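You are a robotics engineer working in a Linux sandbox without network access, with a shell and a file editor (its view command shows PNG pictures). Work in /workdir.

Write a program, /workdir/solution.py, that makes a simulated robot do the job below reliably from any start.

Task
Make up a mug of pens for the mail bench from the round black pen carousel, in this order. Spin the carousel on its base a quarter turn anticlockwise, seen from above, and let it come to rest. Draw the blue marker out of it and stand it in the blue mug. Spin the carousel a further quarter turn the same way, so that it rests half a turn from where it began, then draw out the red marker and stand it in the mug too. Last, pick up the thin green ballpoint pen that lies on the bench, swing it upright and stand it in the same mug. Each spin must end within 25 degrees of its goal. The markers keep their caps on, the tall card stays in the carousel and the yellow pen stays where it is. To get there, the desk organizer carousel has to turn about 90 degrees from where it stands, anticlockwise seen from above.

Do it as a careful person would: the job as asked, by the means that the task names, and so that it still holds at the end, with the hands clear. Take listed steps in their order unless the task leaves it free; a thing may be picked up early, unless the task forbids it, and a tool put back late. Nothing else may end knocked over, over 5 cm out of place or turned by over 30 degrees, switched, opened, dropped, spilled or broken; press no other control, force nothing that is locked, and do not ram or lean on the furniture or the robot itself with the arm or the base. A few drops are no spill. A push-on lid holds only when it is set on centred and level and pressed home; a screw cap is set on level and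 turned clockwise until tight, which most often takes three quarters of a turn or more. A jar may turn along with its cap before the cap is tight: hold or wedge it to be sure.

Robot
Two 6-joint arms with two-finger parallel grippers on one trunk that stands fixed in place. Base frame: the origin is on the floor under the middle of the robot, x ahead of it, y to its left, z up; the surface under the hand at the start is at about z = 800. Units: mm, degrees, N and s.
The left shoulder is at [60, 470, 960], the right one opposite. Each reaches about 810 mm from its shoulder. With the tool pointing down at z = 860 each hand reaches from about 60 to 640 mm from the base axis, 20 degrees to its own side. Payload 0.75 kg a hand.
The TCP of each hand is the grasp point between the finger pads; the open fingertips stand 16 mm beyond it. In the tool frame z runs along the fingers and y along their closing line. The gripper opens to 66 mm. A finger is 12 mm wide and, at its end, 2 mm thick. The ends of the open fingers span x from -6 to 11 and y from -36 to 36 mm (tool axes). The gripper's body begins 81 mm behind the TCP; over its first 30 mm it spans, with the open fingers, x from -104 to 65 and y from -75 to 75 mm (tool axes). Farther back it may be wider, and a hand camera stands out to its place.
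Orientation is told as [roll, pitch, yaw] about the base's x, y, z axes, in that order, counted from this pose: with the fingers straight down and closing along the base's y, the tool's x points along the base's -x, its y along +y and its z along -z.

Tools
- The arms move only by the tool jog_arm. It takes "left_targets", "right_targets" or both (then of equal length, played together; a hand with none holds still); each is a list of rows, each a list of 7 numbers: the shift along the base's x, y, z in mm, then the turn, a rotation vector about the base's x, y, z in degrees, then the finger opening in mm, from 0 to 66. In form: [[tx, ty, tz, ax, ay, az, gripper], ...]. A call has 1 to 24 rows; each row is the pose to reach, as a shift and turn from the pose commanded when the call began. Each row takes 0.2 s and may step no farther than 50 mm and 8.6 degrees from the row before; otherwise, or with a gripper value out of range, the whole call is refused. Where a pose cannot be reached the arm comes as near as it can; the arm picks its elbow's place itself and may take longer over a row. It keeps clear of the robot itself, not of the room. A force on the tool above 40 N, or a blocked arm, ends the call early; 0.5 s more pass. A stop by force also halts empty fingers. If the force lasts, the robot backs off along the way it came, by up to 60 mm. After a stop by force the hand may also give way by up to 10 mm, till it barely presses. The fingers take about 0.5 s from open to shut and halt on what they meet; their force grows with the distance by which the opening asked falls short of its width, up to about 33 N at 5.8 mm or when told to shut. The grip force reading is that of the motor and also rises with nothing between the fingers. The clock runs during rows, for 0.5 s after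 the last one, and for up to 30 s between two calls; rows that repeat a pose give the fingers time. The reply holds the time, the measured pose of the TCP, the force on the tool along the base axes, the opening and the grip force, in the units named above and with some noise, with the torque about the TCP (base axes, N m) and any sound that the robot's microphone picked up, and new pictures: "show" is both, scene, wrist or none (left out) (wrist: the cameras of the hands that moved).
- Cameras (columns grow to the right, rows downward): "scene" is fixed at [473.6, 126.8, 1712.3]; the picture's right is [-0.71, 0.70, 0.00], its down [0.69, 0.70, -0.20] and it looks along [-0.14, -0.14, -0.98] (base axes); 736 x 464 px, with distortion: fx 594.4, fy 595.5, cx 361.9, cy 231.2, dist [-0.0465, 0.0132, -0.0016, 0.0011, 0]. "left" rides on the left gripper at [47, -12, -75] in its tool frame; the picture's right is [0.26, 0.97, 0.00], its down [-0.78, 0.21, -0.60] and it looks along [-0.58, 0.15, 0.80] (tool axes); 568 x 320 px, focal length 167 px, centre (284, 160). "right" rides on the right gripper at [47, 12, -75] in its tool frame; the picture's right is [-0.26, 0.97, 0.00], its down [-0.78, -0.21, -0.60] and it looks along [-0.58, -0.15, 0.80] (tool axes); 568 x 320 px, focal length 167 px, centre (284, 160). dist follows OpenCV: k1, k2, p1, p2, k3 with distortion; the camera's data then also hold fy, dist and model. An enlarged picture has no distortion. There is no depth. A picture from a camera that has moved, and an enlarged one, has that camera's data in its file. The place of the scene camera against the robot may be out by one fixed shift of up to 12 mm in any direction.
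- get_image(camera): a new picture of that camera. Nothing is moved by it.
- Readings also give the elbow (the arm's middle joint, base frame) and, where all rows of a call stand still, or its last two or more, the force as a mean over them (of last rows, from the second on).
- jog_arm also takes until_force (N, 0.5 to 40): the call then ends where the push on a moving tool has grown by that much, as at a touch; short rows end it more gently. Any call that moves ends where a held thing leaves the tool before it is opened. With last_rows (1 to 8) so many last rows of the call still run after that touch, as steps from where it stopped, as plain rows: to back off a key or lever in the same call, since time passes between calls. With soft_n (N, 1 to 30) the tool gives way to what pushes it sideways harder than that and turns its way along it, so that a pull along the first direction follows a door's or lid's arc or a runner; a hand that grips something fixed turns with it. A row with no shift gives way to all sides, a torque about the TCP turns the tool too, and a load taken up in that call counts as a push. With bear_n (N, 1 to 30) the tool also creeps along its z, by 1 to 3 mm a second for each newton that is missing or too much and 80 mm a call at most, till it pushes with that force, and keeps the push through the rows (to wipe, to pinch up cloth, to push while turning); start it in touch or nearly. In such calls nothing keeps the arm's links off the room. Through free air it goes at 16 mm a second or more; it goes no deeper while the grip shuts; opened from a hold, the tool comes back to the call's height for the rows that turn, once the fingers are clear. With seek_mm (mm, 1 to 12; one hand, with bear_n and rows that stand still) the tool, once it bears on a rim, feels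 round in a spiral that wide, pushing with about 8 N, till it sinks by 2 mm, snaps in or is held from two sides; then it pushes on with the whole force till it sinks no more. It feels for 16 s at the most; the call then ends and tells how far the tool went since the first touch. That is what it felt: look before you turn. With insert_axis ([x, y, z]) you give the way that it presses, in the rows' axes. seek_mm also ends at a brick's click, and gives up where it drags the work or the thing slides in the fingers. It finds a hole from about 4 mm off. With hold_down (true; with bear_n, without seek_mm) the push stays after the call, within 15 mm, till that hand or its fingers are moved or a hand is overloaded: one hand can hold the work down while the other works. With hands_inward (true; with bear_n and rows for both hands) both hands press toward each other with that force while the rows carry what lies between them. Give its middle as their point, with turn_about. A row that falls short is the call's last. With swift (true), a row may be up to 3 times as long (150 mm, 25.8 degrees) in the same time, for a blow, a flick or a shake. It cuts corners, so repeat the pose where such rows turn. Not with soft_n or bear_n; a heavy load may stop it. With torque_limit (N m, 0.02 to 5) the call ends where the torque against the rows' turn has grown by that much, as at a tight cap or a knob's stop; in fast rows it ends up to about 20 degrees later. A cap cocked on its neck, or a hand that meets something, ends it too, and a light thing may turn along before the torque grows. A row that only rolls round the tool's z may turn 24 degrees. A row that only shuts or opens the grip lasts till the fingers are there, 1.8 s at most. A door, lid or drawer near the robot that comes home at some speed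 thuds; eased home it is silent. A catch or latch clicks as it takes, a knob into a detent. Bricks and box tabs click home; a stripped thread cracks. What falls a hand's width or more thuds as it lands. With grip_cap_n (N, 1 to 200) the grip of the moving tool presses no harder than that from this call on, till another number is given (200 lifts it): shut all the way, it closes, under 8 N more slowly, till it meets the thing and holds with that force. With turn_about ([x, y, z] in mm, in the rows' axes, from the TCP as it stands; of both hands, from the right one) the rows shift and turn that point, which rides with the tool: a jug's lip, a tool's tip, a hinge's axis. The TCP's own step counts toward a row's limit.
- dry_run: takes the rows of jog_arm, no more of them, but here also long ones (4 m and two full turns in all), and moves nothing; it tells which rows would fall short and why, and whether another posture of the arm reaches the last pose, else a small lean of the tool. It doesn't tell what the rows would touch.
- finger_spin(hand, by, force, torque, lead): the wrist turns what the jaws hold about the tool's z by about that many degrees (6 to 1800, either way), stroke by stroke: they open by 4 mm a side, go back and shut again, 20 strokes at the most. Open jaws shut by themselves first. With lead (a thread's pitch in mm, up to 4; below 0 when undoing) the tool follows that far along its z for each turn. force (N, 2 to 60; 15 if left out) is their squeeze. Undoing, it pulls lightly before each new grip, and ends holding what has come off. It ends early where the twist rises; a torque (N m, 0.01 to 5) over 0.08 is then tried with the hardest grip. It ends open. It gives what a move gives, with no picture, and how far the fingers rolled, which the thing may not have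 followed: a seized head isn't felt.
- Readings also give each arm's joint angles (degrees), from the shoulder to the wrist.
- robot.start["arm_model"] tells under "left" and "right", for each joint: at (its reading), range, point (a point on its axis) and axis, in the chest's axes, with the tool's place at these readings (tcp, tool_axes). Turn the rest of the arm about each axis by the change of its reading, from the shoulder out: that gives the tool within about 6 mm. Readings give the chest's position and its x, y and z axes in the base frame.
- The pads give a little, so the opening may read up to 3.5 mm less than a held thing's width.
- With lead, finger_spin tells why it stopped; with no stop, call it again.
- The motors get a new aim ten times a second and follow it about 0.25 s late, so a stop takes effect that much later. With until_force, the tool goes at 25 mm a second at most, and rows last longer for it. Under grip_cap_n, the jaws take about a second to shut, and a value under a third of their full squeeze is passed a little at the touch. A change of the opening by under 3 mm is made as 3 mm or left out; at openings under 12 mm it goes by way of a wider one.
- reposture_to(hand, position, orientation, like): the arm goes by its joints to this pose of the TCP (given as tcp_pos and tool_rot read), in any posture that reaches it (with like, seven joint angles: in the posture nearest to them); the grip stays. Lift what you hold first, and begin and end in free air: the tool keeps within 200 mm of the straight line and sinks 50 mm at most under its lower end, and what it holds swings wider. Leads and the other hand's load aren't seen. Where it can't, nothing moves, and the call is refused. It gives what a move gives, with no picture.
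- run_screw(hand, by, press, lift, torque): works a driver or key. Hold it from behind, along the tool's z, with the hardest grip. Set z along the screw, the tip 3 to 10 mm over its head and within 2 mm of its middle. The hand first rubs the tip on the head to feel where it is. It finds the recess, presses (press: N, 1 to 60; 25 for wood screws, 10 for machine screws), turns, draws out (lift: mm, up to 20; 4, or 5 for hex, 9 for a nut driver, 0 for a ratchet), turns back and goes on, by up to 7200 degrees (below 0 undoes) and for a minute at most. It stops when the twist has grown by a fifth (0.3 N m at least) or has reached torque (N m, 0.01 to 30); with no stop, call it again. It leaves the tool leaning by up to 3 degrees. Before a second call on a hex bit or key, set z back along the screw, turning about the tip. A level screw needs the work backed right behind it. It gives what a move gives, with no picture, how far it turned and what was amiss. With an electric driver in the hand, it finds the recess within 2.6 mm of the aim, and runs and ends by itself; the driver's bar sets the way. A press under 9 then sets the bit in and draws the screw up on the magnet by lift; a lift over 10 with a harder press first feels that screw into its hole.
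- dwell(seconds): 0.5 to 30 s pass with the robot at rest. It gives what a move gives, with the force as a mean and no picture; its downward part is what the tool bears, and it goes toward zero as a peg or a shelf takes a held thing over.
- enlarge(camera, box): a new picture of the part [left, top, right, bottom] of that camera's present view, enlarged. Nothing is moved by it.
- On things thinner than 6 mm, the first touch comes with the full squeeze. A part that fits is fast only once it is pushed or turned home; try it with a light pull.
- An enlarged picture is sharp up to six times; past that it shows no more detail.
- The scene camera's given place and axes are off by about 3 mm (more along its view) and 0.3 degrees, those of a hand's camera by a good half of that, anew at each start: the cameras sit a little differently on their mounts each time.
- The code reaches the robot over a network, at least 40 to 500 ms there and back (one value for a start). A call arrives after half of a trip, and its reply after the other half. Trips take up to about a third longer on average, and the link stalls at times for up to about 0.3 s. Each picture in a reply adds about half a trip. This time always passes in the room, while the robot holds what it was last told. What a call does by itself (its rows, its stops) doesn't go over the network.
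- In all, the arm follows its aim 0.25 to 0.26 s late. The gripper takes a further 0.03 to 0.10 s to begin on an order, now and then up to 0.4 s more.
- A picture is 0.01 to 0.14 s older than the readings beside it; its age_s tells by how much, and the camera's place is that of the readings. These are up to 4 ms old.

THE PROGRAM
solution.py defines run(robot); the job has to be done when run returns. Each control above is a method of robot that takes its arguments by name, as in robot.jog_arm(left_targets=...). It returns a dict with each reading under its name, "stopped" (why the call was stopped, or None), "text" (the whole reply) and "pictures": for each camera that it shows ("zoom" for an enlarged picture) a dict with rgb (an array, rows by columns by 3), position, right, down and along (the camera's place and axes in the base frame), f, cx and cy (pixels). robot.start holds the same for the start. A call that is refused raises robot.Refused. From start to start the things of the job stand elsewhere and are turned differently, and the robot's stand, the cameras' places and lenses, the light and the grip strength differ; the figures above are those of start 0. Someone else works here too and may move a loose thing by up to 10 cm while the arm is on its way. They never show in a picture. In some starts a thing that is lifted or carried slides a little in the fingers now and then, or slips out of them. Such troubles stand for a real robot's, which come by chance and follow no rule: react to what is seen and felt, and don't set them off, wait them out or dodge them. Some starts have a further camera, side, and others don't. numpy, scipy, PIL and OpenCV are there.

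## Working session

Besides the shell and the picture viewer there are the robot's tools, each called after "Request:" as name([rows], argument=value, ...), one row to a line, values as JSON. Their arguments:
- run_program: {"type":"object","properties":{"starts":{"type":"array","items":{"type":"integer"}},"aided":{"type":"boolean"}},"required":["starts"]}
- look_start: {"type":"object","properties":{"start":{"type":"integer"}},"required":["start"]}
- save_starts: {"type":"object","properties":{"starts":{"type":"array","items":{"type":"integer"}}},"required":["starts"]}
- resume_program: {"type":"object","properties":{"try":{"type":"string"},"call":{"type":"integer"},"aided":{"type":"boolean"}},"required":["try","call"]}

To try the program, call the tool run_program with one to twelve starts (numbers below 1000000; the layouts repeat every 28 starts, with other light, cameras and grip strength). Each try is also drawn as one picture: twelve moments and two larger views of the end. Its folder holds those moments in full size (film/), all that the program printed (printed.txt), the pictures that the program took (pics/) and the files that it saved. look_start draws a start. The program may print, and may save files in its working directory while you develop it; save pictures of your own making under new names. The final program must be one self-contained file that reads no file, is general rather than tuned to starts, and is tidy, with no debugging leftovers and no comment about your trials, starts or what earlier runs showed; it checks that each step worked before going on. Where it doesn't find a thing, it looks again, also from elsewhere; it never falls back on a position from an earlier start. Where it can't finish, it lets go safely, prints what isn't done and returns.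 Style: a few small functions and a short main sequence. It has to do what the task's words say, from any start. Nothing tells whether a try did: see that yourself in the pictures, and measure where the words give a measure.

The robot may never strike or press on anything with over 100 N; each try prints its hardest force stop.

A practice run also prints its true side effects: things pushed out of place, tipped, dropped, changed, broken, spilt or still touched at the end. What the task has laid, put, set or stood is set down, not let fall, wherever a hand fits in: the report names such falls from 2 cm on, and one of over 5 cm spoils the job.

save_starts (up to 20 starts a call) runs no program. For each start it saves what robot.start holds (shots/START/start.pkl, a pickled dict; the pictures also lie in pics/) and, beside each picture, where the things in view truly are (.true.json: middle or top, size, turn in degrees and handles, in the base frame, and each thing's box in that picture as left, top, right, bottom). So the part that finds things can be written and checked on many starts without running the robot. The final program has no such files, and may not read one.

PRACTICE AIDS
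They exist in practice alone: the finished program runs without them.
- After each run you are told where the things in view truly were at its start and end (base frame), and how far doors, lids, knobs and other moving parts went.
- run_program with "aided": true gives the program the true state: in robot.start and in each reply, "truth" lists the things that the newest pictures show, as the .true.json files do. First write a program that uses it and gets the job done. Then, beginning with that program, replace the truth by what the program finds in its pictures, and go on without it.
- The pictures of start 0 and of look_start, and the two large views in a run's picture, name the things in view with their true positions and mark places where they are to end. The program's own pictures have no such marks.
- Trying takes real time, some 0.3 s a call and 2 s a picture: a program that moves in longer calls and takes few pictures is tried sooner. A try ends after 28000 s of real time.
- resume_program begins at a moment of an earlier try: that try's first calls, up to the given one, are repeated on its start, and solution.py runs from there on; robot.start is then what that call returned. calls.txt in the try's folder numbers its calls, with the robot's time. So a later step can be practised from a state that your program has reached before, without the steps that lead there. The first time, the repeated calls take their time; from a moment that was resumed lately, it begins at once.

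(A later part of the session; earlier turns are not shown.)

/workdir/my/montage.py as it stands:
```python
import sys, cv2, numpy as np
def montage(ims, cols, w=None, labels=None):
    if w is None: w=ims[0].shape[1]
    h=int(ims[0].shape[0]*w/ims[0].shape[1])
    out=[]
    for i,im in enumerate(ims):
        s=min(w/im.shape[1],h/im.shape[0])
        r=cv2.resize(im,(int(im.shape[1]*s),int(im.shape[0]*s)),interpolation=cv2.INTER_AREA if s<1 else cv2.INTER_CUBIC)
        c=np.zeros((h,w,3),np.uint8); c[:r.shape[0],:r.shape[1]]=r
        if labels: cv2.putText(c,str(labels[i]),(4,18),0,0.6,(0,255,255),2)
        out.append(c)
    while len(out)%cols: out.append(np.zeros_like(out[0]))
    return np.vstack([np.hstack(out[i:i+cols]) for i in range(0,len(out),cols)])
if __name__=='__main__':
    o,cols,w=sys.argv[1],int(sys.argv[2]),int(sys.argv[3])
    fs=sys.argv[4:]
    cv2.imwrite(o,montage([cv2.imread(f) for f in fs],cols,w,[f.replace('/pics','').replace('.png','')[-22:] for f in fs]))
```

```bash
cd /workdir; cat my/core_b.py
```

```text
# ---------------------------------------------------------------- the robot

def tool_axes(azimuth, tilt):
    """The tool's axes when its fingers are tilted from straight down toward an azimuth."""
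    return Rotation.from_euler("ZY", [azimuth, -tilt], degrees=True).as_matrix() @ DOWN


def pose_at(place, azimuth, tilt):
    return np.array(place, float), tool_axes(azimuth, tilt)


class Hand:
    """One arm. Moves start from the measured pose, so that the sag of the joints does not add up."""

    def __init__(self, robot, readings, side):
        self.robot, self.readings, self.side, self.gap = robot, readings, side, OPEN

    def pose(self):
        axes = Rotation.from_euler("xyz", self.readings[self.side + "_tool_rot"], degrees=True).as_matrix() @ DOWN
        return np.array(self.readings[self.side + "_tcp_pos"], float), axes

    def is_at(self, place):
        return np.linalg.norm(self.pose()[0] - place) < 20

    def holds(self, shape):
        return self.gap == 0 and shape.radius < self.readings[self.side + "_finger_gap"] < 3 * shape.radius

    def swing(self, place, axes, shares):
        """The rotations at these shares of the way to a pose, the way round that the wrist can go; and the angle."""
        ahead = azimuth_of(np.array([self.pose()[0], place]) - SHOULDERS[self.side])
        first, last = ends = Rotation.from_matrix([self.pose()[1] @ DOWN, axes @ DOWN]).as_euler("ZXY", degrees=True)
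        ends[:, 0] = wrap(ends[:, 0] - ahead) + ahead
        turns = Rotation.from_euler("ZXY", first + np.outer(shares, last - first), degrees=True)
        return turns, np.abs(last - first).sum()

    def jog(self, rows, **options):
        rows = [[float(value) for value in (*row, self.gap)] for row in rows]
        self.readings.update(self.robot.jog_arm(**{self.side + "_targets": rows}, show="none", **options))
        if self.readings["stopped"]:
            raise Setback(self.readings["stopped"])

    def move(self, place, axes, step=40):
        """Go along a straight line, by at most step a row."""
        shift = place - self.pose()[0]
        count = int(np.ceil(max(np.linalg.norm(shift) / step, self.swing(place, axes, 0)[1] / 8, 1)))
        shares = np.linspace(0, 1, count + 1)
        turns, _ = self.swing(place, axes, shares)
        for i in range(0, count, 23):
            rows = np.c_[np.outer(shares - shares[i], shift), (turns * turns[i].inv()).as_rotvec(degrees=True)]
            rows = rows[i + 1:i + 24]
            self.jog([*rows, rows[-1]])

    def settle(self, place, axes, step=40, within=2.5):
        """Move, and make up for what the soft joints fall short."""
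        for _ in range(4):
            self.move(place, axes, step)
            reached, reached_axes = self.pose()
            miss = max(np.linalg.norm(reached - place), 100 * Rotation.from_matrix(reached_axes @ axes.T).magnitude())
            if miss < within:
                return
        if miss > within + 15:
            raise Setback(f"the {self.side} hand cannot get to {np.round(place)}")

    def shift(self, by, step=40):
        place, axes = self.pose()
        self.move(place + by, axes, step)

    def touch(self, way):
        """Creep this way until the hand, or what it holds, bears lightly on something."""
        self.jog(np.zeros((24, 6)), bear_n=3, insert_axis=[float(value) for value in way])

    def set_gap(self, gap):
        if gap != self.gap:
            self.gap = gap
            self.jog(np.zeros((5, 6)))

    def stand_at(self, place, azimuth, tilt):
        if not self.is_at(place):
            self.settle(*pose_at(place, azimuth, tilt), within=20)

    def park(self):
        self.stand_at(*PARKED[self.side])


class Camera:
    """A camera that stands fixed, or rides on a hand."""

    def __init__(self, robot, name, hand=None):
        self.robot, self.name, self.hand, self.fixed = robot, name, hand, hand is None
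        self.mount = hand.pose if hand else lambda: (np.zeros(3), np.eye(3))
        place, axes = self.mount()
        self.lens = View(robot.start["pictures"][name]).corrected(axes.T, -place @ axes)

    def look(self, rods=(), margin=40):
        """A new view: of these rods and a margin round them, or else of everything."""
        low, high = np.zeros(2), self.lens.size
        if rods:
            place, axes = self.mount()
            points = [rod.point(s) + (margin + rod.shape.radius) * way
                      for rod in rods for s in (0, rod.shape.length) for way in (*np.eye(3), *-np.eye(3))]
            pixels = self.lens.pixels((np.array(points) - place) @ axes)
            low, high = np.clip(pixels.min(0), 0, high - 60), np.clip(pixels.max(0), 60, high)
        box = [int(value) for value in (*low, *high)]
        return View(self.robot.enlarge(camera=self.name, box=box)["pictures"]["zoom"])


class Job:
    """The robot, and what it knows of the bench."""

    def __init__(self, robot):
        readings = dict(robot.start)
        self.setbacks = (Setback, robot.Refused)
        self.left, self.right = Hand(robot, readings, "left"), Hand(robot, readings, "right")
        self.left_eye, self.right_eye = Camera(robot, "left", self.left), Camera(robot, "right", self.right)
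        self.fixed_eyes = [Camera(robot, name) for name in ("scene", "side") if name in robot.start["pictures"]]
        self.pivot = self.angle = self.first_angle = self.carousel_eye = self.mug = None
        self.mug_seen = {}    # by a hand's post: where the mug's mouth appeared from there
        self.taken = {}       # by name: the shapes of the pens taken so far, with the gripped end as top
        self.in_mug = {}      # by name: the rod as last seen
        self.held = None      # the rod in the left hand, in the tool's frame
        self.taken_at = None  # the pose in which it was gripped


# ---------------------------------------------------------------- planning

def hand_points(gap):
    """Points on the fingers, the gripper's body and what stands out from it, in the tool's frame."""
    fingers = [(x, side * (gap / 2 + y), FINGERTIP - back) for back in range(0, 81, 10) for side in (-1, 1)
               for y in (0, min(42, 2 + 0.6 * back)) for x in (-6 - 0.12 * back, 11 + 0.1 * back)]
    wide = max(55, gap / 2 + 42)
    boxes = [((-30, -wide, -125), (35, wide, -72)), ((-104, -22, -130), (-55, 22, -81)),
             ((30, -25, -105), (65, 25, -72)), ((-32, -32, -230), (32, 32, -130))]
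    grid = np.stack(np.meshgrid((0, 0.5, 1), (0, 0.25, 0.5, 0.75, 1), (0, 0.5, 1)), -1).reshape(-1, 3)
    return np.vstack([fingers] + [low + grid * np.subtract(high, low) for low, high in boxes])


def distance_to_box(points, middle, half):
    beyond = np.abs(points - middle) - half
    return np.linalg.norm(np.maximum(beyond, 0), axis=-1) + np.minimum(beyond.max(-1), 0)


def distance_to_drum(points, middle, radius, top):
    return np.maximum(np.linalg.norm((points - middle)[..., :2], axis=-1) - radius, points[..., 2] - top)


def distance_to_rod(points, rod):
    along = np.clip(dot(points - rod.foot, rod.up), rod.shape.radius, rod.shape.length - rod.shape.radius)
    return np.linalg.norm(points - rod.foot - along[..., None] * rod.up, axis=-1) - rod.shape.radius


def distances(job, points):
    """For each thing on the bench, how far these points are from it."""
    local = (points - job.pivot) @ turn(job.angle)
    for cup in (CARD_CUP, *CUPS.values()):
        half = np.array([CUP_HALF, CUP_HALF, cup.rim - BENCH])
        yield distance_to_box(local, (cup.x, cup.y, BENCH), half - 10) - 10  # with rounded corners
    slopes = local @ np.array([[0.55, 0.95], [0, 0], [0.84, 0.31]]) - (890, 384)
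    yield np.maximum(distance_to_box(local, (65, 0, BENCH), (70, 27, 246)), slopes.max(-1))  # the fin
    yield distance_to_box(local, (-13, 0, BENCH), (11, 35, 372))  # the card
    yield distance_to_drum(points, job.pivot, BASE.radius, PLATE)
    yield distance_to_drum(points, job.mug.foot, MUG.radius, MUG_RIM)
    yield distance_to_drum(points, job.mug.foot, MUG.radius + 30, MUG_RIM - 15).clip(0) + 5  # wherever its handle is
    for rod in job.in_mug.values():
        yield distance_to_rod(points, rod)


def lack(value, wanted):
    return np.maximum(wanted - value, 0) ** 2


def strain(place, axes):
    """The cost of left-hand poses that stretch the arm out, or straighten, overbend or wind up its wrist."""
    to_wrist = place - WRIST * axes[..., 2] - SHOULDERS["left"]
    reach, way = np.linalg.norm(to_wrist, axis=-1, keepdims=True), unit(to_wrist)
    elbow = to_wrist / 2 + np.sqrt(np.maximum(LIMB ** 2 - reach ** 2 / 4, 0)) * unit(UP - way[..., 2:] * way)
    bend = np.degrees(np.arccos(np.clip(dot(unit(to_wrist - elbow), axes[..., 2]), -1, 1)))
    wound = np.abs(wrap(azimuth_of(axes[..., 1]) - 90 - azimuth_of(way)))
    return lack(REACH, reach[..., 0]) + lack(bend, 22) + lack(110, bend) + lack(150, wound)


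def hand_cost(job, place, axes, gap, shifts):
    """The cost of left-hand poses, each taken with all these shifts: strain, and nearness to things."""
    places = [place + shift for shift in shifts]
    points = np.hstack([at[:, None] + hand_points(gap) @ axes.transpose(0, 2, 1) for at in places])
    return (sum(lack(distance.min(1), 22) for distance in distances(job, points))
            + np.max([strain(at, axes) for at in places], 0))


def plan_route(job, place, axes):
    """The pose by way of which the left hand, and what it holds, gets to this pose with most room and least strain."""
    start = job.left.pose()[0]
    low, high = sorted((start[2], place[2]))
    vias = RNG.uniform((200, 0, low, 0), (480, 480, max(high, 1180), 1), (150, 4))  # place, share of the turn
    shares = np.linspace(0, 1, 8)[1:, None, None] ** 1.5
    path = np.concatenate([end + shares * (vias - end) for end in (np.r_[start, 0], np.r_[place, 1])]).reshape(-1, 4)
    turns = job.left.swing(place, axes, path[:, 3])[0].as_matrix() @ DOWN
    carried = [job.held.point(s) for s in np.linspace(0, job.held.shape.length, 9)] if job.held else []
    points = path[:, None, :3] + np.vstack([hand_points(job.left.gap)[::3], *carried]) @ turns.transpose(0, 2, 1)
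    cost = sum(lack(distance.min(1), 50) for distance in (*distances(job, points), points[..., 2] - BENCH))
    cost = (cost + 4 * strain(path[:, :3], turns)).reshape(-1, len(vias)).sum(0)
    best = vias[np.argmin(cost + sum(np.linalg.norm(vias[:, :3] - end, axis=1) for end in (start, place)))]
    return best[:3], job.left.swing(place, axes, best[3])[0].as_matrix()[0] @ DOWN


def pose_holding(held, rod, facing):
    """The tool's pose that makes the held rod coincide with this one, the fingers coming in along facing."""
    def frame(up, towards):
        front = unit(towards - dot(towards, up)[..., None] * up)
        return np.stack([front, np.cross(up, front), up + 0 * front], -1)

    axes = frame(rod.up, facing) @ frame(held.up, UP).swapaxes(-1, -2)
    return rod.foot - (axes @ held.foot[..., None])[..., 0], axes


def grip_on(shape, angle, below_top, beyond_tcp=0.0):
    """A rod in the tool's frame, pinched below its top, with this angle between the fingers and its lower part."""
    up = -np.stack([np.sin(np.radians(angle)), 0 * angle, np.cos(np.radians(angle))], -1)
    return Rod(shape, np.multiply.outer(beyond_tcp, UP) - (shape.length - below_top) * up, up)


def plan_draw(job, rod, rim):
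    """The grip and the fingers' way in for drawing a marker out of a cup."""
    azimuth, angle = np.stack(np.meshgrid(np.arange(-110.0, 31, 5), np.arange(50.0, 76, 5))).reshape(2, -1)
    below_top = np.clip(rod.point(0)[2] - rim - 24, 6, 20)
    place, axes = pose_holding(grip_on(rod.shape, angle, below_top), rod, level(azimuth))
    cost = hand_cost(job, place, axes, 46, (0, -70 * axes[..., 2], (rim + 35 - PLATE) * UP))
    best = np.argmin(cost + 0.5 * (angle - 60) ** 2)
    return grip_on(rod.shape, angle[best], below_top), level(azimuth[best])


def plan_pick(job, rod):
    """The pen with the end to grip as its top, the grip, and how far askew the fingers close in to spare the wrist.

    That end is the freer one, or by choice a marker's cap.
    """
    angle = np.arange(56.0, 90, 3)
    beyond_tcp = (FINGERTIP + 1 - rod.shape.radius) / np.sin(np.radians(angle))
    plans = []
    for end, extra in ((rod, 0), (rod.end_for_end(), 300 * (rod.shape in CUPS))):
        for skew in (0, -8, 8, -16, 16):
            place, axes = pose_holding(grip_on(end.shape, angle, PEN_GRIP, beyond_tcp).moved(turn(skew), 0), end, -UP)
            back = -70 * axes[..., 2]
            cost = hand_cost(job, place, axes, 36, (0, back, back + 60 * UP)) + 0.5 * (angle - 65) ** 2 + skew ** 2
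            best = cost.argmin()
            plans.append((cost[best] + extra, end, grip_on(end.shape, angle[best], PEN_GRIP, beyond_tcp[best]), skew))
    return min(plans, key=lambda plan: plan[0])[1:]


def way_into_mug(mug, rod):
    """The stations of a rod's foot: over the mug's mouth, inside it, over its spot, and just short of the floor."""
    entry = (rod.foot + mug.foot) / 2 * (1, 1, 0) + MUG_RIM * UP
    return entry + 28 * UP, entry - 12 * UP, rod.foot + 55 * UP, rod.foot + 15 * UP


def plan_stand(job):
    """Where the held rod is to stand in the mug, and the fingers' way in.

    A marker slides to a steep lean once it is let go, so it is set down leaning away from the hand and the carousel.
    """
    shape, mug = job.held.shape, job.mug

    def unpack(p):
        foot = mug.foot * (1, 1, 0) + np.c_[p[:, :2], np.full(len(p), MUG_FLOOR + 5)]
        return Rod(shape, foot, unit(np.c_[p[:, 2:4], np.full(len(p), 100)])), level(p[:, 4])

    def score(p):
        rods, facing = unpack(p)
        over, *stations = way_into_mug(mug, rods)
        cost = hand_cost(job, *pose_holding(job.held, rods, facing), 32, (0, over - rods.foot)) + 0.02 * p[:, 4] ** 2
        line = rods.up[:, None] * np.linspace(0, shape.length, 21)[:, None]
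        for other in job.in_mug.values():
            gaps = [distance_to_rod(foot[:, None] + line, other).min(1) for foot in stations]
            cost += 4 * lack(np.min(gaps, 0) - shape.radius, 9)
        for height, bore in ((0, MUG_FLOOR_RADIUS), (MUG.length - 10, MUG_BORE)):
            off_middle = (rods.foot + rods.up * height / rods.up[:, 2:] - mug.foot)[:, :2]
            cost += 4 * lack(bore - shape.radius - np.linalg.norm(off_middle, axis=1), 9)
        if shape is not GREEN:
            lean = rods.up * (1, 1, 0)
            cost += 0.3 * lack(100 * dot(lean, facing), 28) + 0.1 * lack(30, abs(wrap(azimuth_of(lean) - p[:, 4])))
            cost += lack(distance_to_drum(mug.foot + 85 * unit(lean), job.pivot, 150, PLATE), 35)
        return -cost

    guesses = RNG.uniform((-22, -22, -40, -40, -80), (22, 22, 40, 40, 40), (600, 5))  # foot, lean in %, azimuth
    rods, facing = unpack(evolve(score, guesses, rounds=14, keep=25)[0][None])
    return Rod(shape, rods.foot[0], rods.up[0]), facing[0]


# ---------------------------------------------------------------- finding things
< truncated lines 291-293 >
...everal places."""
    yield from job.fixed_eyes
    for lookout in LOOKOUTS:
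        job.right.stand_at(*lookout)
        yield job.right_eye


def find(job, name, guesses_for, needed):
    """Search the bench with one camera after another. Returns the thing and the camera that shows it."""
    for eye in eyes(job):
        view = eye.look()
        rough, _ = fit([view], guesses_for(eye, view))
        view = eye.look([rough])
        # A hand's camera is poorly aimed, so the distance that the bench gives for a thing is open to doubt.
        rod, score = fit([view], guesses_about(rough, 8, (0 if eye.fixed else 0.1) * (rough.foot - view.eye)))
        if score > needed:
            return rod._replace(foot=np.r_[rod.foot[:2], rough.foot[2]]), eye
    raise Setback(f"the {name} is not to be seen")


def view_of_carousel(job):
    """A view of the carousel, and the markers that have not been taken out of it."""
    view = job.carousel_eye.look([Rod(BASE._replace(length=330), job.pivot + BENCH * UP, UP)], margin=10)
    return view, [shape for shape in CUPS if shape.name not in job.taken]


def find_carousel(job):
    base, job.carousel_eye = find(job, BASE.name, lambda *_: guesses_standing(BASE, (380, -250), (720, 200)), 0.18)
    job.pivot = base.foot * (1, 1, 0)
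    job.angle = carousel_angle(*view_of_carousel(job), job.pivot, np.arange(-90.0, 270.0))
    if job.first_angle is None:
        job.first_angle = job.angle


def watch_carousel(job, expected):
    """With the right hand at the carousel: check that it stands where it stood, and tell its angle."""
    if not job.carousel_eye.fixed:
        return expected
    view, markers = view_of_carousel(job)
    base, _ = fit([view], guesses_standing(BASE, job.pivot[:2] - 100, job.pivot[:2] + 100, 1500))
    if np.linalg.norm((base.foot - job.pivot)[:2]) > 25:
        raise Setback("the carousel is not where it was")
    return carousel_angle(view, markers, job.pivot, expected + np.arange(-35.0, 36.0))


def find_in_cup(job, shape):
    """A marker in its cup, or None."""
    find_carousel(job)
    cup, axes = CUPS[shape], turn(job.angle)
    seated = Rod(shape, job.pivot + axes @ SEATS[shape], UP)
    guesses = guesses_leaning(part_of(shape, 0, 50), job.pivot + axes @ (cup.x, cup.y, PLATE), cup.rim, 30)
    for eye in job.fixed_eyes:
        rod, score = fit([eye.look([seated], margin=60)], guesses)
        if score > 0.3:
            return seated if np.linalg.norm(rod.point(0) - seated.point(0)) < 20 else rod._replace(shape=shape)
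    return None if shape.name in job.taken else seated


def find_on_bench(job, shape):
    rod, _ = find(job, shape.name, lambda _, view: guesses_lying(shape, view, (200, -200), (620, 480)), 0.45)
    return rod._replace(shape=shape)


def find_mug(job):
    """Find the mug; what stands in it goes along. Returns the camera that shows it."""
    def guesses(eye, _):
        return guesses_standing(MUG if eye.fixed else MUG_WALL, (230, -50), (640, 520))

    mug, eye = find(job, MUG.name, guesses, 0.45)
    job.in_mug = {name: rod.moved(np.eye(3), mug.foot - job.mug.foot) for name, rod in job.in_mug.items()}
    job.mug, job.mug_seen = mug._replace(shape=MUG_WALL), {}
    return eye


def view_of_mug(job, post, rod):
    """A view of the mug and a rod from one of the hands' posts, aligned by how the mug appears."""
    mug, (x, y, _) = job.mug, job.mug.foot
    eye, place, aside, tilt = {"front": (job.right_eye, (130, min(y - 130, 180), 970), 10, 55),
                               "right": (job.right_eye, (job.pivot[0] - 280, y - 260, 1030), 10, 40),
                               "left": (job.left_eye, (x - 110, y + 190, 1100), -10, 20)}[post]
    eye.hand.set_gap(OPEN)
    eye.hand.stand_at(place, azimuth_of(mug.foot - place) + aside, tilt)
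    view = eye.look([mug, rod], margin=30)
    seen, score = fit([view], guesses_near(mug, 25, 3))
    if score < 0.45 or np.linalg.norm(seen.point(0) - job.mug_seen.setdefault(post, seen.point(0))) > 25:
        raise Setback("the mug is not where it was")
    rays = [unit(one.point(0) - view.eye) for one in (mug, seen)]
    axes = Rotation.align_vectors([rays[0], UP], [rays[1], seen.up], [100, 1])[0].as_matrix()
    return view.corrected(axes, mug.point(0) - axes @ seen.point(0))


def views_of_mug(job, rod):
    """Views from both of the right hand's posts, which together give depth."""
    return [view_of_mug(job, post, rod) for post in ("front", "right")]


def survey_mug(job):
    """Find the mug, and see which of the pens that have been let go stand in it, and how."""
    eye = find_mug(job)
    room = Rod(MUG._replace(length=190, radius=60), job.mug.foot, UP)
    views = ([eye.look([room])] if eye.fixed else []) + views_of_mug(job, room)
    floor = job.mug.foot * (1, 1, 0) + MUG_FLOOR * UP
    for shape in job.taken.values():
        if not (job.held and job.held.shape == shape):
            above_rim = part_of(shape, 0, shape.length - MUG.length)
            guesses = guesses_leaning(above_rim, floor, MUG_RIM, MUG_BORE - shape.radius)
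            rod, score = fit(views, guesses)
            if score < 0.3 and not job.held:  # the pens may hide each other from most sides
                fits = [fit([view], guesses) for view in (*views, view_of_mug(job, "left", room))]
                rod, score = max(fits, key=lambda one: one[1])
                job.left.park()
            if score > 0.3:
                job.in_mug[shape.name] = rod._replace(shape=shape)


def aim(job, rod, doubt):
    """A rod on the bench or in a cup as the left hand's camera sees it, which leaves out the errors of the arm."""
    view = job.left_eye.look([rod])
    if rod.up[2] < 0.5:
        seen, score = fit([view], guesses_about(rod._replace(shape=part_of(on_wood(rod.shape), 0, 70)), doubt))
        seen = slid_to_end(view, seen)
    else:
        hidden = (CUPS[rod.shape].rim + 6 - PLATE) / rod.up[2]
        above_rim = part_of(rod.shape, 0, max(rod.shape.length - hidden, 12))
        seen, score = fit([view], guesses_near(rod._replace(shape=above_rim), doubt, 2))
    if score < 0.35:
        raise Setback(f"the {rod.shape.name} is not where it was")
    return seen._replace(shape=rod.shape)


def sight_held_rod(job, shift, tilt):
    """Measure the held rod against the mug. Returns its foot; job.held then includes the errors of the arm."""
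    place, axes = job.left.pose()
    expected = job.held.moved(axes, place)
    clear_of_fingers = part_of(expected.shape, PEN_GRIP + 10, expected.shape.length)
    guesses = guesses_near(expected._replace(shape=clear_of_fingers), shift, tilt, 8000)
    seen, score = fit(views_of_mug(job, expected), guesses)
    if score < 0.35 or not job.left.holds(seen.shape):
        raise Setback(f"the {seen.shape.name} is not to be seen over the mug")
    job.held = seen._replace(shape=expected.shape).moved(axes.T, -place @ axes)
    return seen.foot


# ---------------------------------------------------------------- spinning the carousel

def push_pose(job, angle):
    """The pose in which the right hand's shut fingers touch the back of the card's cup at this carousel angle.

    Where the cup is far away the hand lies flatter, and at last it points more along the arm.
    """
    for stretch in range(0, 45, 2):
        azimuth, tilt = 10 + 0.3 * angle + max(stretch - 34, 0), 45 + min(stretch, 34)
        wedge = 2 + 27 * np.tan(np.radians(np.clip(azimuth - angle + 31, 0, 50)))  # the fingers widen toward the hand
        tip = job.pivot + turn(angle) @ (CARD_CUP.x - 6, CUP_HALF + wedge, CARD_CUP.rim - 32)
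        axes = tool_axes(azimuth, tilt)
        if np.linalg.norm(tip - (WRIST + FINGERTIP) * axes[:, 2] - SHOULDERS["right"]) < REACH - 5:
            break
    return tip - FINGERTIP * axes[:, 2], axes


def push_round(job, start, goal):
    """Push the carousel slowly round to the goal, see near the end how much is left, and draw the hand out."""
    def sweep(first, last):
        for angle in np.linspace(first, last, int(abs(last - first) / 15) + 2)[1:]:
            job.right.move(*push_pose(job, angle), step=5)

    job.right.set_gap(0)
    place, axes = push_pose(job, start)
    place += 25 * level(start + 90)
    job.right.settle(place - 90 * unit(axes[:, 2] * (1, 1, 0)), axes, within=8)
    watch_carousel(job, start)
    try:
        job.right.settle(place, axes, step=15, within=8)
        job.right.move(*push_pose(job, start), step=5)
        pushed = max(goal - 20, start)
        sweep(start, pushed)
        for _ in range(3):
            left = goal - watch_carousel(job, min(pushed, goal))
            if left < 6:
                break
            sweep(pushed, pushed + left)
            pushed += left
    finally:
        job.right.shift(-90 * unit(job.right.pose()[1][:, 2] * (1, 1, 0)) + 20 * UP, step=15)


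def spin(job, turned):
    """True if the carousel rests this far round from where it began; else a try at getting it there."""
    find_carousel(job)
    left = job.first_angle + turned - job.angle
    if left > 14:
        push_round(job, job.angle, job.angle + left)
    elif left < -22:
        raise Setback("the carousel has turned too far")
    return left <= 14


# ---------------------------------------------------------------- moving the pens

def travel(job, place, axes, within=10):
    """Take the left hand a long way, with the right hand out of its path."""
    job.right.park()
    job.left.move(*plan_route(job, place, axes), step=30 if job.held else 40)
    job.left.settle(place, axes, step=25, within=within)


def withdraw(job):
    """Lift the left hand clear, with what it still holds, and park both hands."""
    hand = job.left
    if job.held and not hand.holds(job.held.shape):
        job.held = None
    if not hand.is_at(PARKED["left"][0]):
        place, axes = hand.pose()
        rod = job.held and job.held.moved(axes, place)
        rise = 1035 - rod.foot[2] if rod and rod.up[2] > 0.7 else min(1090 - place[2], 110)
        hand.shift(max(rise, 0) * UP, step=20)
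        if job.mug:
            travel(job, *pose_at(*PARKED["left"]), within=20)
    hand.park()
    job.right.park()
    job.right.set_gap(OPEN)


def close_in(job, rod, held, facing):
    """Bring the open fingers near a rod, aiming anew on the way. Returns the pose for the grip."""
    place, axes = pose_holding(held, rod, facing)
    travel(job, place - 70 * axes[:, 2], axes)
    for _ in range(4):
        before, rod = rod, aim(job, rod, 18)
        place, axes = pose_holding(held, rod, facing)
        if np.linalg.norm(rod.point(0) - before.point(0)) < 20:
            break
        job.left.settle(place - 70 * axes[:, 2], axes, step=20, within=5)
    job.left.settle(place - 24 * axes[:, 2] + 3 * UP, axes, step=15)
    return pose_holding(held, aim(job, rod, 5), facing)


def grasp(job, held):
    job.left.set_gap(0)
    if not job.left.holds(held.shape):
        let_go(job, held.shape)
        raise Setback(f"the fingers missed the {held.shape.name}")
    job.held, job.taken_at, job.taken[held.shape.name] = held, job.left.pose(), held.shape


def let_go(job, shape):
    job.held = None
    job.left.set_gap(2 * shape.radius + 14)
    job.left.shift(45 * UP - 25 * job.left.pose()[1][:, 2], step=12)


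def draw_marker(job, rod):
    """Pinch a marker's cap and lift the marker straight out of its cup."""
    rim = CUPS[rod.shape].rim
    held, facing = plan_draw(job, rod, rim)
    job.left.set_gap(46)
    job.left.settle(*close_in(job, rod, held, facing), step=8)
    grasp(job, held)
    place, axes = job.left.pose()
    job.left.settle(place + (rim + 35 - PLATE) * UP, axes, step=15, within=8)


def pick_pen(job, rod):
    """Pinch a pen that lies on the bench near one end, and lift it."""
    rod, held, skew = plan_pick(job, rod)
    job.left.set_gap(36)
    place, axes = close_in(job, rod, held.moved(turn(skew), 0), -UP)
    job.left.settle(place + 11 * UP, axes, step=8)
    job.left.touch(-UP)
    grasp(job, held)
    job.left.shift(80 * UP, step=10)


def stand_in_mug(job):
    """Carry the held rod over the mug, line its foot up by sight, lower it to the floor and let go."""
    goal, facing = plan_stand(job)
    over, *stations = way_into_mug(job.mug, goal)

    def pose_for(foot):
        return pose_holding(job.held, goal._replace(foot=foot), facing)

    travel(job, *pose_for(over + 90 * UP))
    sight_held_rod(job, 16, 9)
    for near_enough in (6, 8, 10, 12):
        job.left.settle(*pose_for(over), step=12)
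        if np.linalg.norm((sight_held_rod(job, 7, 3) - over)[:2]) < near_enough:
            break
    else:
        raise Setback(f"the {goal.shape.name} does not line up with the mug")
    for foot in stations:
        job.left.settle(*pose_for(foot), step=8, within=3)
    job.left.touch(-UP)
    view_of_mug(job, "right", goal)  # it is still round the rod
    let_go(job, goal.shape)


def transfer(job, shape):
    """True if the pen stands in the mug; else a try at getting it there from wherever it is now."""
    survey_mug(job)
    if shape.name in job.in_mug:
        return True
    if not job.held:
        job.right.park()
        marker = shape in CUPS and find_in_cup(job, shape)
        if marker:
            draw_marker(job, marker)
        else:
            pick_pen(job, find_on_bench(job, shape))
    stand_in_mug(job)
    return False


def put_back(job, _):
    """True if the left hand is empty; else a try at setting its pen down where it was taken from."""
    if not job.held:
        return True
    place, axes = job.taken_at
    travel(job, place + (205 if place[2] > MUG_RIM else 80) * UP, axes, within=3)
    job.left.settle(place + 15 * UP, axes, step=10)
    job.left.touch(-UP)
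    let_go(job, job.held.shape)
    return False


# ---------------------------------------------------------------- the job

STEPS = (("spin the carousel a quarter turn", spin, 90),
         ("stand the blue marker in the mug", transfer, BLUE),
         ("spin the carousel on to half a turn", spin, 180),
         ("stand the red marker in the mug", transfer, RED),
         ("stand the green pen in the mug", transfer, GREEN),
         ("see that the carousel still rests at half a turn", spin, 180))


def insist(job, what, step, goal):
    """Repeat a step, each time from parked hands, until it sees its goal reached. True if it does."""
    for _ in range(7):
        try:
            withdraw(job)
            if step(job, goal):
                return True
        except job.setbacks as setback:
            print(f"Setback while trying to {what}: {setback}")
    return False


def run(robot):
    job = Job(robot)
    for done, step in enumerate(STEPS):
        if not insist(job, *step):
            insist(job, "let go safely", put_back, None)
            print("Not done:", "; ".join(what for what, _, _ in STEPS[done:]))
            return
    print("Done: the carousel is half a turn round, and both markers and the green pen stand in the mug.")
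```

```bash
cd /workdir; cat my/fault.py; cat my/dev.py; cat my/pr.sh; cat my/ov.py; ls runs | tail -30
```

```text
# ================= practice faults =================
_F = {'list': [], 'job': None}
def _pending(kind, name):
    for f in _F['list']:
        if f[:2] == (kind, name): _F['list'].remove(f); print('FAULT', f); return f
def _drop(job):
    job.left.robot.jog_arm(left_targets=[[0, 0, 0, 0, 0, 0, 40.0]] * 5, show='none')
    job.left.jog(np.zeros((5, 6)))
    raise Setback('(fault) slipped out')
_sim = stand_in_mug
def stand_in_mug(job):
    name = job.held.shape.name
    if _pending('slide', name):
        place = -dot(job.held.foot, job.held.up) * job.held.up + job.held.foot
        job.held = job.held.moved(Rotation.from_rotvec([0, 14, 0], degrees=True).as_matrix(), 7 * job.held.up)
    if _pending('mug', name):
        d = 85 * level(RNG.uniform(100, 170)); job.mug = job.mug._replace(foot=job.mug.foot + d); job.mug_seen = {k: v + d for k, v in job.mug_seen.items()}
        job.in_mug = {k: r.moved(np.eye(3), d) for k, r in job.in_mug.items()}
    f = _pending('drop', name)
    if f:
        goal, facing = plan_stand(job); over = way_into_mug(job.mug, goal)[0]
        p, a = pose_holding(job.held, goal._replace(foot=over + 90 * UP), facing); via = plan_route(job, p, a)
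        if f[2] == 1: job.left.move(*via, step=30)
        if f[2] == 2: travel(job, p, a)
        if f[2] == 3: job.left.shift(-110 * UP, step=15)
        _drop(job)
    return _sim(job)
_fob = find_on_bench
def find_on_bench(job, shape):
    rod = _fob(job, shape); f = _pending('moved', shape.name)
    return rod._replace(foot=rod.foot + f[2]) if f else rod
_fic = find_in_cup
def find_in_cup(job, shape):
    rod = _fic(job, shape); f = _pending('moved', shape.name)
    if f: job.pivot = job.pivot + f[2]; return rod._replace(foot=rod.foot + f[2])
    return rod
_B, _R, _G = BLUE.name, RED.name, GREEN.name
_PLANS = [[('drop', _B, 3), ('mug', _R), ('moved', _G, np.array([-20, 80, 0]))],
          [('drop', _B, 1), ('slide', _R), ('drop', _G, 0)],
          [('mug', _B), ('drop', _R, 3), ('slide', _G)],
          [('slide', _B), ('drop', _R, 1), ('mug', _G)],
          [('moved', _B, np.array([-60, 50, 0])), ('drop', _R, 2), ('drop', _G, 1)],
          [('drop', _B, 0), ('moved', _R, np.array([-20, 40, 0])), ('drop', _G, 2)]]
_run2 = run
def run(robot):
    k = int(robot.start['left_tcp_pos'][0] * 10)
    _F['list'] = list(_PLANS[k % len(_PLANS)]); print('PLAN', _F['list'])
    _run2(robot)


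# ================= development wrapper =================
import pickle as _pickle, traceback as _tb, sys as _sys
np.set_printoptions(precision=1, suppress=True, linewidth=200)
_SUM = []; _LOG = []; _S = {'truth': {}, 'n': 0, 'calls': 0}
def _true_rods(truth):
    out = []
    pens = [t for t in truth if t['name'] == 'marker pen']; caps = [t for t in truth if t['name'] == 'marker cap']
    for c in caps:
        for p in pens:
            v = np.array(c['centre']) - p['centre']
            if abs(np.linalg.norm(v) - 87) < 2 and abs(wrap(c['yaw'] - p['yaw'])) < 6:
                u = unit(v); out.append(('marker', np.array(p['centre']) - 88 * u, u))
    for t in truth:
        if t['name'] == 'mug' and 'top' in t: out.append(('mug', np.array(t['top']) - 7 * UP, UP))
        if t['name'] == 'desk organizer': out.append(('carousel', np.array(t['centre']) - 10 * UP, UP))
        if t['name'] == 'ballpoint pen': out.append(('pen', np.array(t['centre']), np.array([t['yaw'], t['tilt'], t['foot_top_z'][0]])))
    return out
class _Robot:
    def __init__(s, r): s._r = r; s.start = r.start; s.Refused = r.Refused; _S['truth'] = r.start.get('truth', [])
    def __getattr__(s, name):
        def call(**kw):
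            rep = getattr(s._r, name)(**kw); _S['calls'] += 1
            if 'truth' in rep: _S['truth'] = rep['truth']
            if 'time_s' in rep: _S['state'] = {k: v for k, v in rep.items() if k not in ('pictures', 'truth')}
            if name == 'enlarge':
                p = dict(rep['pictures']['zoom']); p['rgb'] = cv2.imencode('.png', p['rgb'])[1]
                _LOG.append(dict(kind='pic', call=_S['calls'], cam=kw['camera'], pic=p, truth=_S['truth'], state=_S.get('state'))); _S['cam'] = kw['camera']
            if name == 'jog_arm':
                side = 'left' if 'left_targets' in kw else 'right'
                _LOG.append(dict(kind='jog', call=_S['calls'], side=side, state=_S['state'], truth=_S['truth']))
                f = np.linalg.norm(rep[side + '_force'])
                notes = [l for l in rep['text'].split('\n') if not l.startswith(('left_', 'right_', 'chest', 'time_s', 'left joints allow', 'right joints allow', 'head pan', 'stops so far'))]
                if rep['stopped'] or f > 33 or notes or 'bear_n' in kw: print(f"  [{_S['calls']}] jog {side} f={f:.0f}", notes, np.array(rep[side + '_tcp_pos']) - _S.get('last' + side, 0) if 'bear_n' in kw else '')
                _S['last' + side] = np.array(rep[side + '_tcp_pos'])
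            return rep
        return call
_fit = fit
_vi = View.__init__
def _vinit(s, p): _vi(s, p); s.call = _S['calls']
View.__init__ = _vinit
def fit(views, guesses, *a, **k):
    rod, score = _fit(views, guesses, *a, **k)
    kind = rod.shape.name.split()[-1]; mid = rod.point(rod.shape.length / 2)
    c = [t for t in _true_rods(_S['truth']) if t[0] == kind]; msg = ''
    if c and kind == 'pen':
        t = min(c, key=lambda t: np.linalg.norm(t[1] - mid)); d = level(t[2][0]) * np.cos(np.radians(t[2][1])); zz = np.sin(np.radians(t[2][1])) * UP
        u = max([d + zz, d - zz, -d + zz, -d - zz], key=lambda u: u @ rod.up)
        msg = f"| mid err {mid - t[1]} foot err {rod.foot - t[1] + 70 * u} true yaw,tilt,z {t[2]} az {azimuth_of(rod.up):.0f}"
    elif c:
        t = min(c, key=lambda t: np.linalg.norm(t[1] + t[2] * rod.shape.length / 2 - mid))
        msg = f"| foot err {rod.foot - t[1]} top err {rod.point(0) - t[1] - rod.shape.length * t[2]}"
    who = _sys._getframe(1).f_code.co_name
    print(f"  [{_S['calls']}] {who:13s} {_S.get('cam'):5s} {rod.shape.name:11s} s={score:.2f} foot {rod.foot} up% {100 * rod.up} {msg}")
    _LOG.append(dict(kind='fit', call=_S['calls'], who=who, shape=(rod.shape.name, rod.shape.length, rod.shape.radius, [tuple(b) for b in rod.shape.bands], rod.shape.taper), foot=rod.foot, up=rod.up, score=score,
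                     cams=[(v.eye, v.axes) for v in views], pics=[v.call for v in views], mean=(guesses.foot.mean(0), unit(guesses.up.mean(0)))))
    return rod, score
def _show(tag):
    print(f"  [{_S['calls']}] t={_S.get('state', {}).get('time_s')} {tag}", *[f"\n        {t[0]} {t[1]} {100 * t[2] if t[0] != 'pen' else t[2]}" for t in _true_rods(_S['truth']) if t[0] != 'carousel' and t[1][1] > -60 and tag.startswith(('>let_go', '<let_go', '<grasp', '<transfer'))])
def _wrap(name):
    f = globals()[name]
    def g(*a, **k):
        if not name.startswith('plan'): _show('>' + name)
        r = f(*a, **k)
        if name == 'plan_route': print('       route', a[0].left.pose()[0], '->', r[0], r[1][:, 2] * 100, '->', a[1])
        elif name.startswith('plan'): print('      ', [(x.foot, 100 * x.up) if isinstance(x, Rod) else x if np.isscalar(x) else round(float(azimuth_of(x))) for x in r])
        if name == 'grasp': print('       gap', _S['state']['left_finger_gap'], 'tcp', _S['state']['left_tcp_pos'], 'J', _S['state']['left_joint angles'])
        if name in ('let_go', 'grasp'): _show('<' + name)
        return r
    globals()[name] = g
for _n in ('push_round', 'draw_marker', 'pick_pen', 'grasp', 'stand_in_mug', 'let_go', 'plan_draw', 'plan_pick', 'plan_stand', 'survey_mug', 'plan_route'): _wrap(_n)
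_se = slid_to_end
def slid_to_end(view, rod):
    r = _se(view, rod); print(f"       slid by {(r.foot - rod.foot) @ rod.up:.1f}"); return r
_ca = carousel_angle
def carousel_angle(*a):
    r = _ca(*a); print(f"  [{_S['calls']}] angle {r:.0f} true", [t['now'] for t in _S['truth'] if 'now' in t and 'carousel' in t['name']]); return r
_run = run
def run(robot):
    try: _run(_Robot(robot))
    except Exception: print(_tb.format_exc())
    print('\n'.join(_SUM + [' ' * 200] * 8))
    _pickle.dump(_LOG, open('log.pkl', 'wb'))
#!/bin/bash
grep -v "genexpr\|^ *$\|scene carousel" /workdir/runs/$1/printed.txt | cut -c1-${2:-200}
import sys,pickle; sys.path.insert(0,'/workdir/my')
from sol import *
from montage import montage
def load(run):
    import glob
    L=pickle.load(open(glob.glob(f'/workdir/runs/{run}/log.pkl')[0],'rb'))
    for e in L:
        if e['kind']=='pic': e['pic']['rgb']=cv2.imdecode(e['pic']['rgb'],1)
    return L
def shape_of(e): n,l,r,b,*t=e['shape']; return Shape(n,l,r,tuple(Band(*x) for x in b),*t)
def draw(im,view,rod,col):
    r=Rod(rod.shape,rod.foot[None],rod.up[None])
    for b in rod.shape.bands:
        px=view.pixels(outline(r,b,view.eye)[0])[0]-0.5
        cv2.polylines(im,[np.round(np.clip(px,-3000,3000)*16).astype(np.int32)],True,col,1,cv2.LINE_AA,4)
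if __name__=='__main__':
    L=load(sys.argv[1]); calls=[int(a) for a in sys.argv[3:]]; ims=[];labels=[]
    for e in L:
        if e['kind']=='pic' and (e['call'] in calls or not calls):
            im=e['pic']['rgb'][...,::-1].copy(); v=View(e['pic']); lab=f"{e['call']} {e['cam']}"
            for f in L:
                if f['kind']=='fit' and e['call'] in f.get('pics',[f['call']]):
                    v.eye,v.axes=f['cams'][f.get('pics',[f['call']]).index(e['call'])]; draw(im,v,Rod(shape_of(f),f['foot'],f['up']),(0,255,255)); lab+=f" {f['score']:.2f}"
            ims.append(im); labels.append(lab)
    cols=int(sys.argv[2]); ims[0]=cv2.copyMakeBorder(ims[0],0,max(0,int(ims[0].shape[1]*0.62)-ims[0].shape[0]),0,0,0)
    cv2.imwrite('/tmp/ov.png',montage(ims,cols,1800//cols,labels))
014_start19
014_start20
015_start21
015_start22
015_start23
015_start24
015_start25
015_start26
015_start27
015_start43
015_start44
015_start47
016_start1003
016_start20417
016_start21
016_start27
016_start301288
016_start43
016_start47
016_start480022
016_start5150
016_start64123
016_start777001
016_start912345
017_start0
017_start1
017_start10
017_start11
017_start2
017_start5
```

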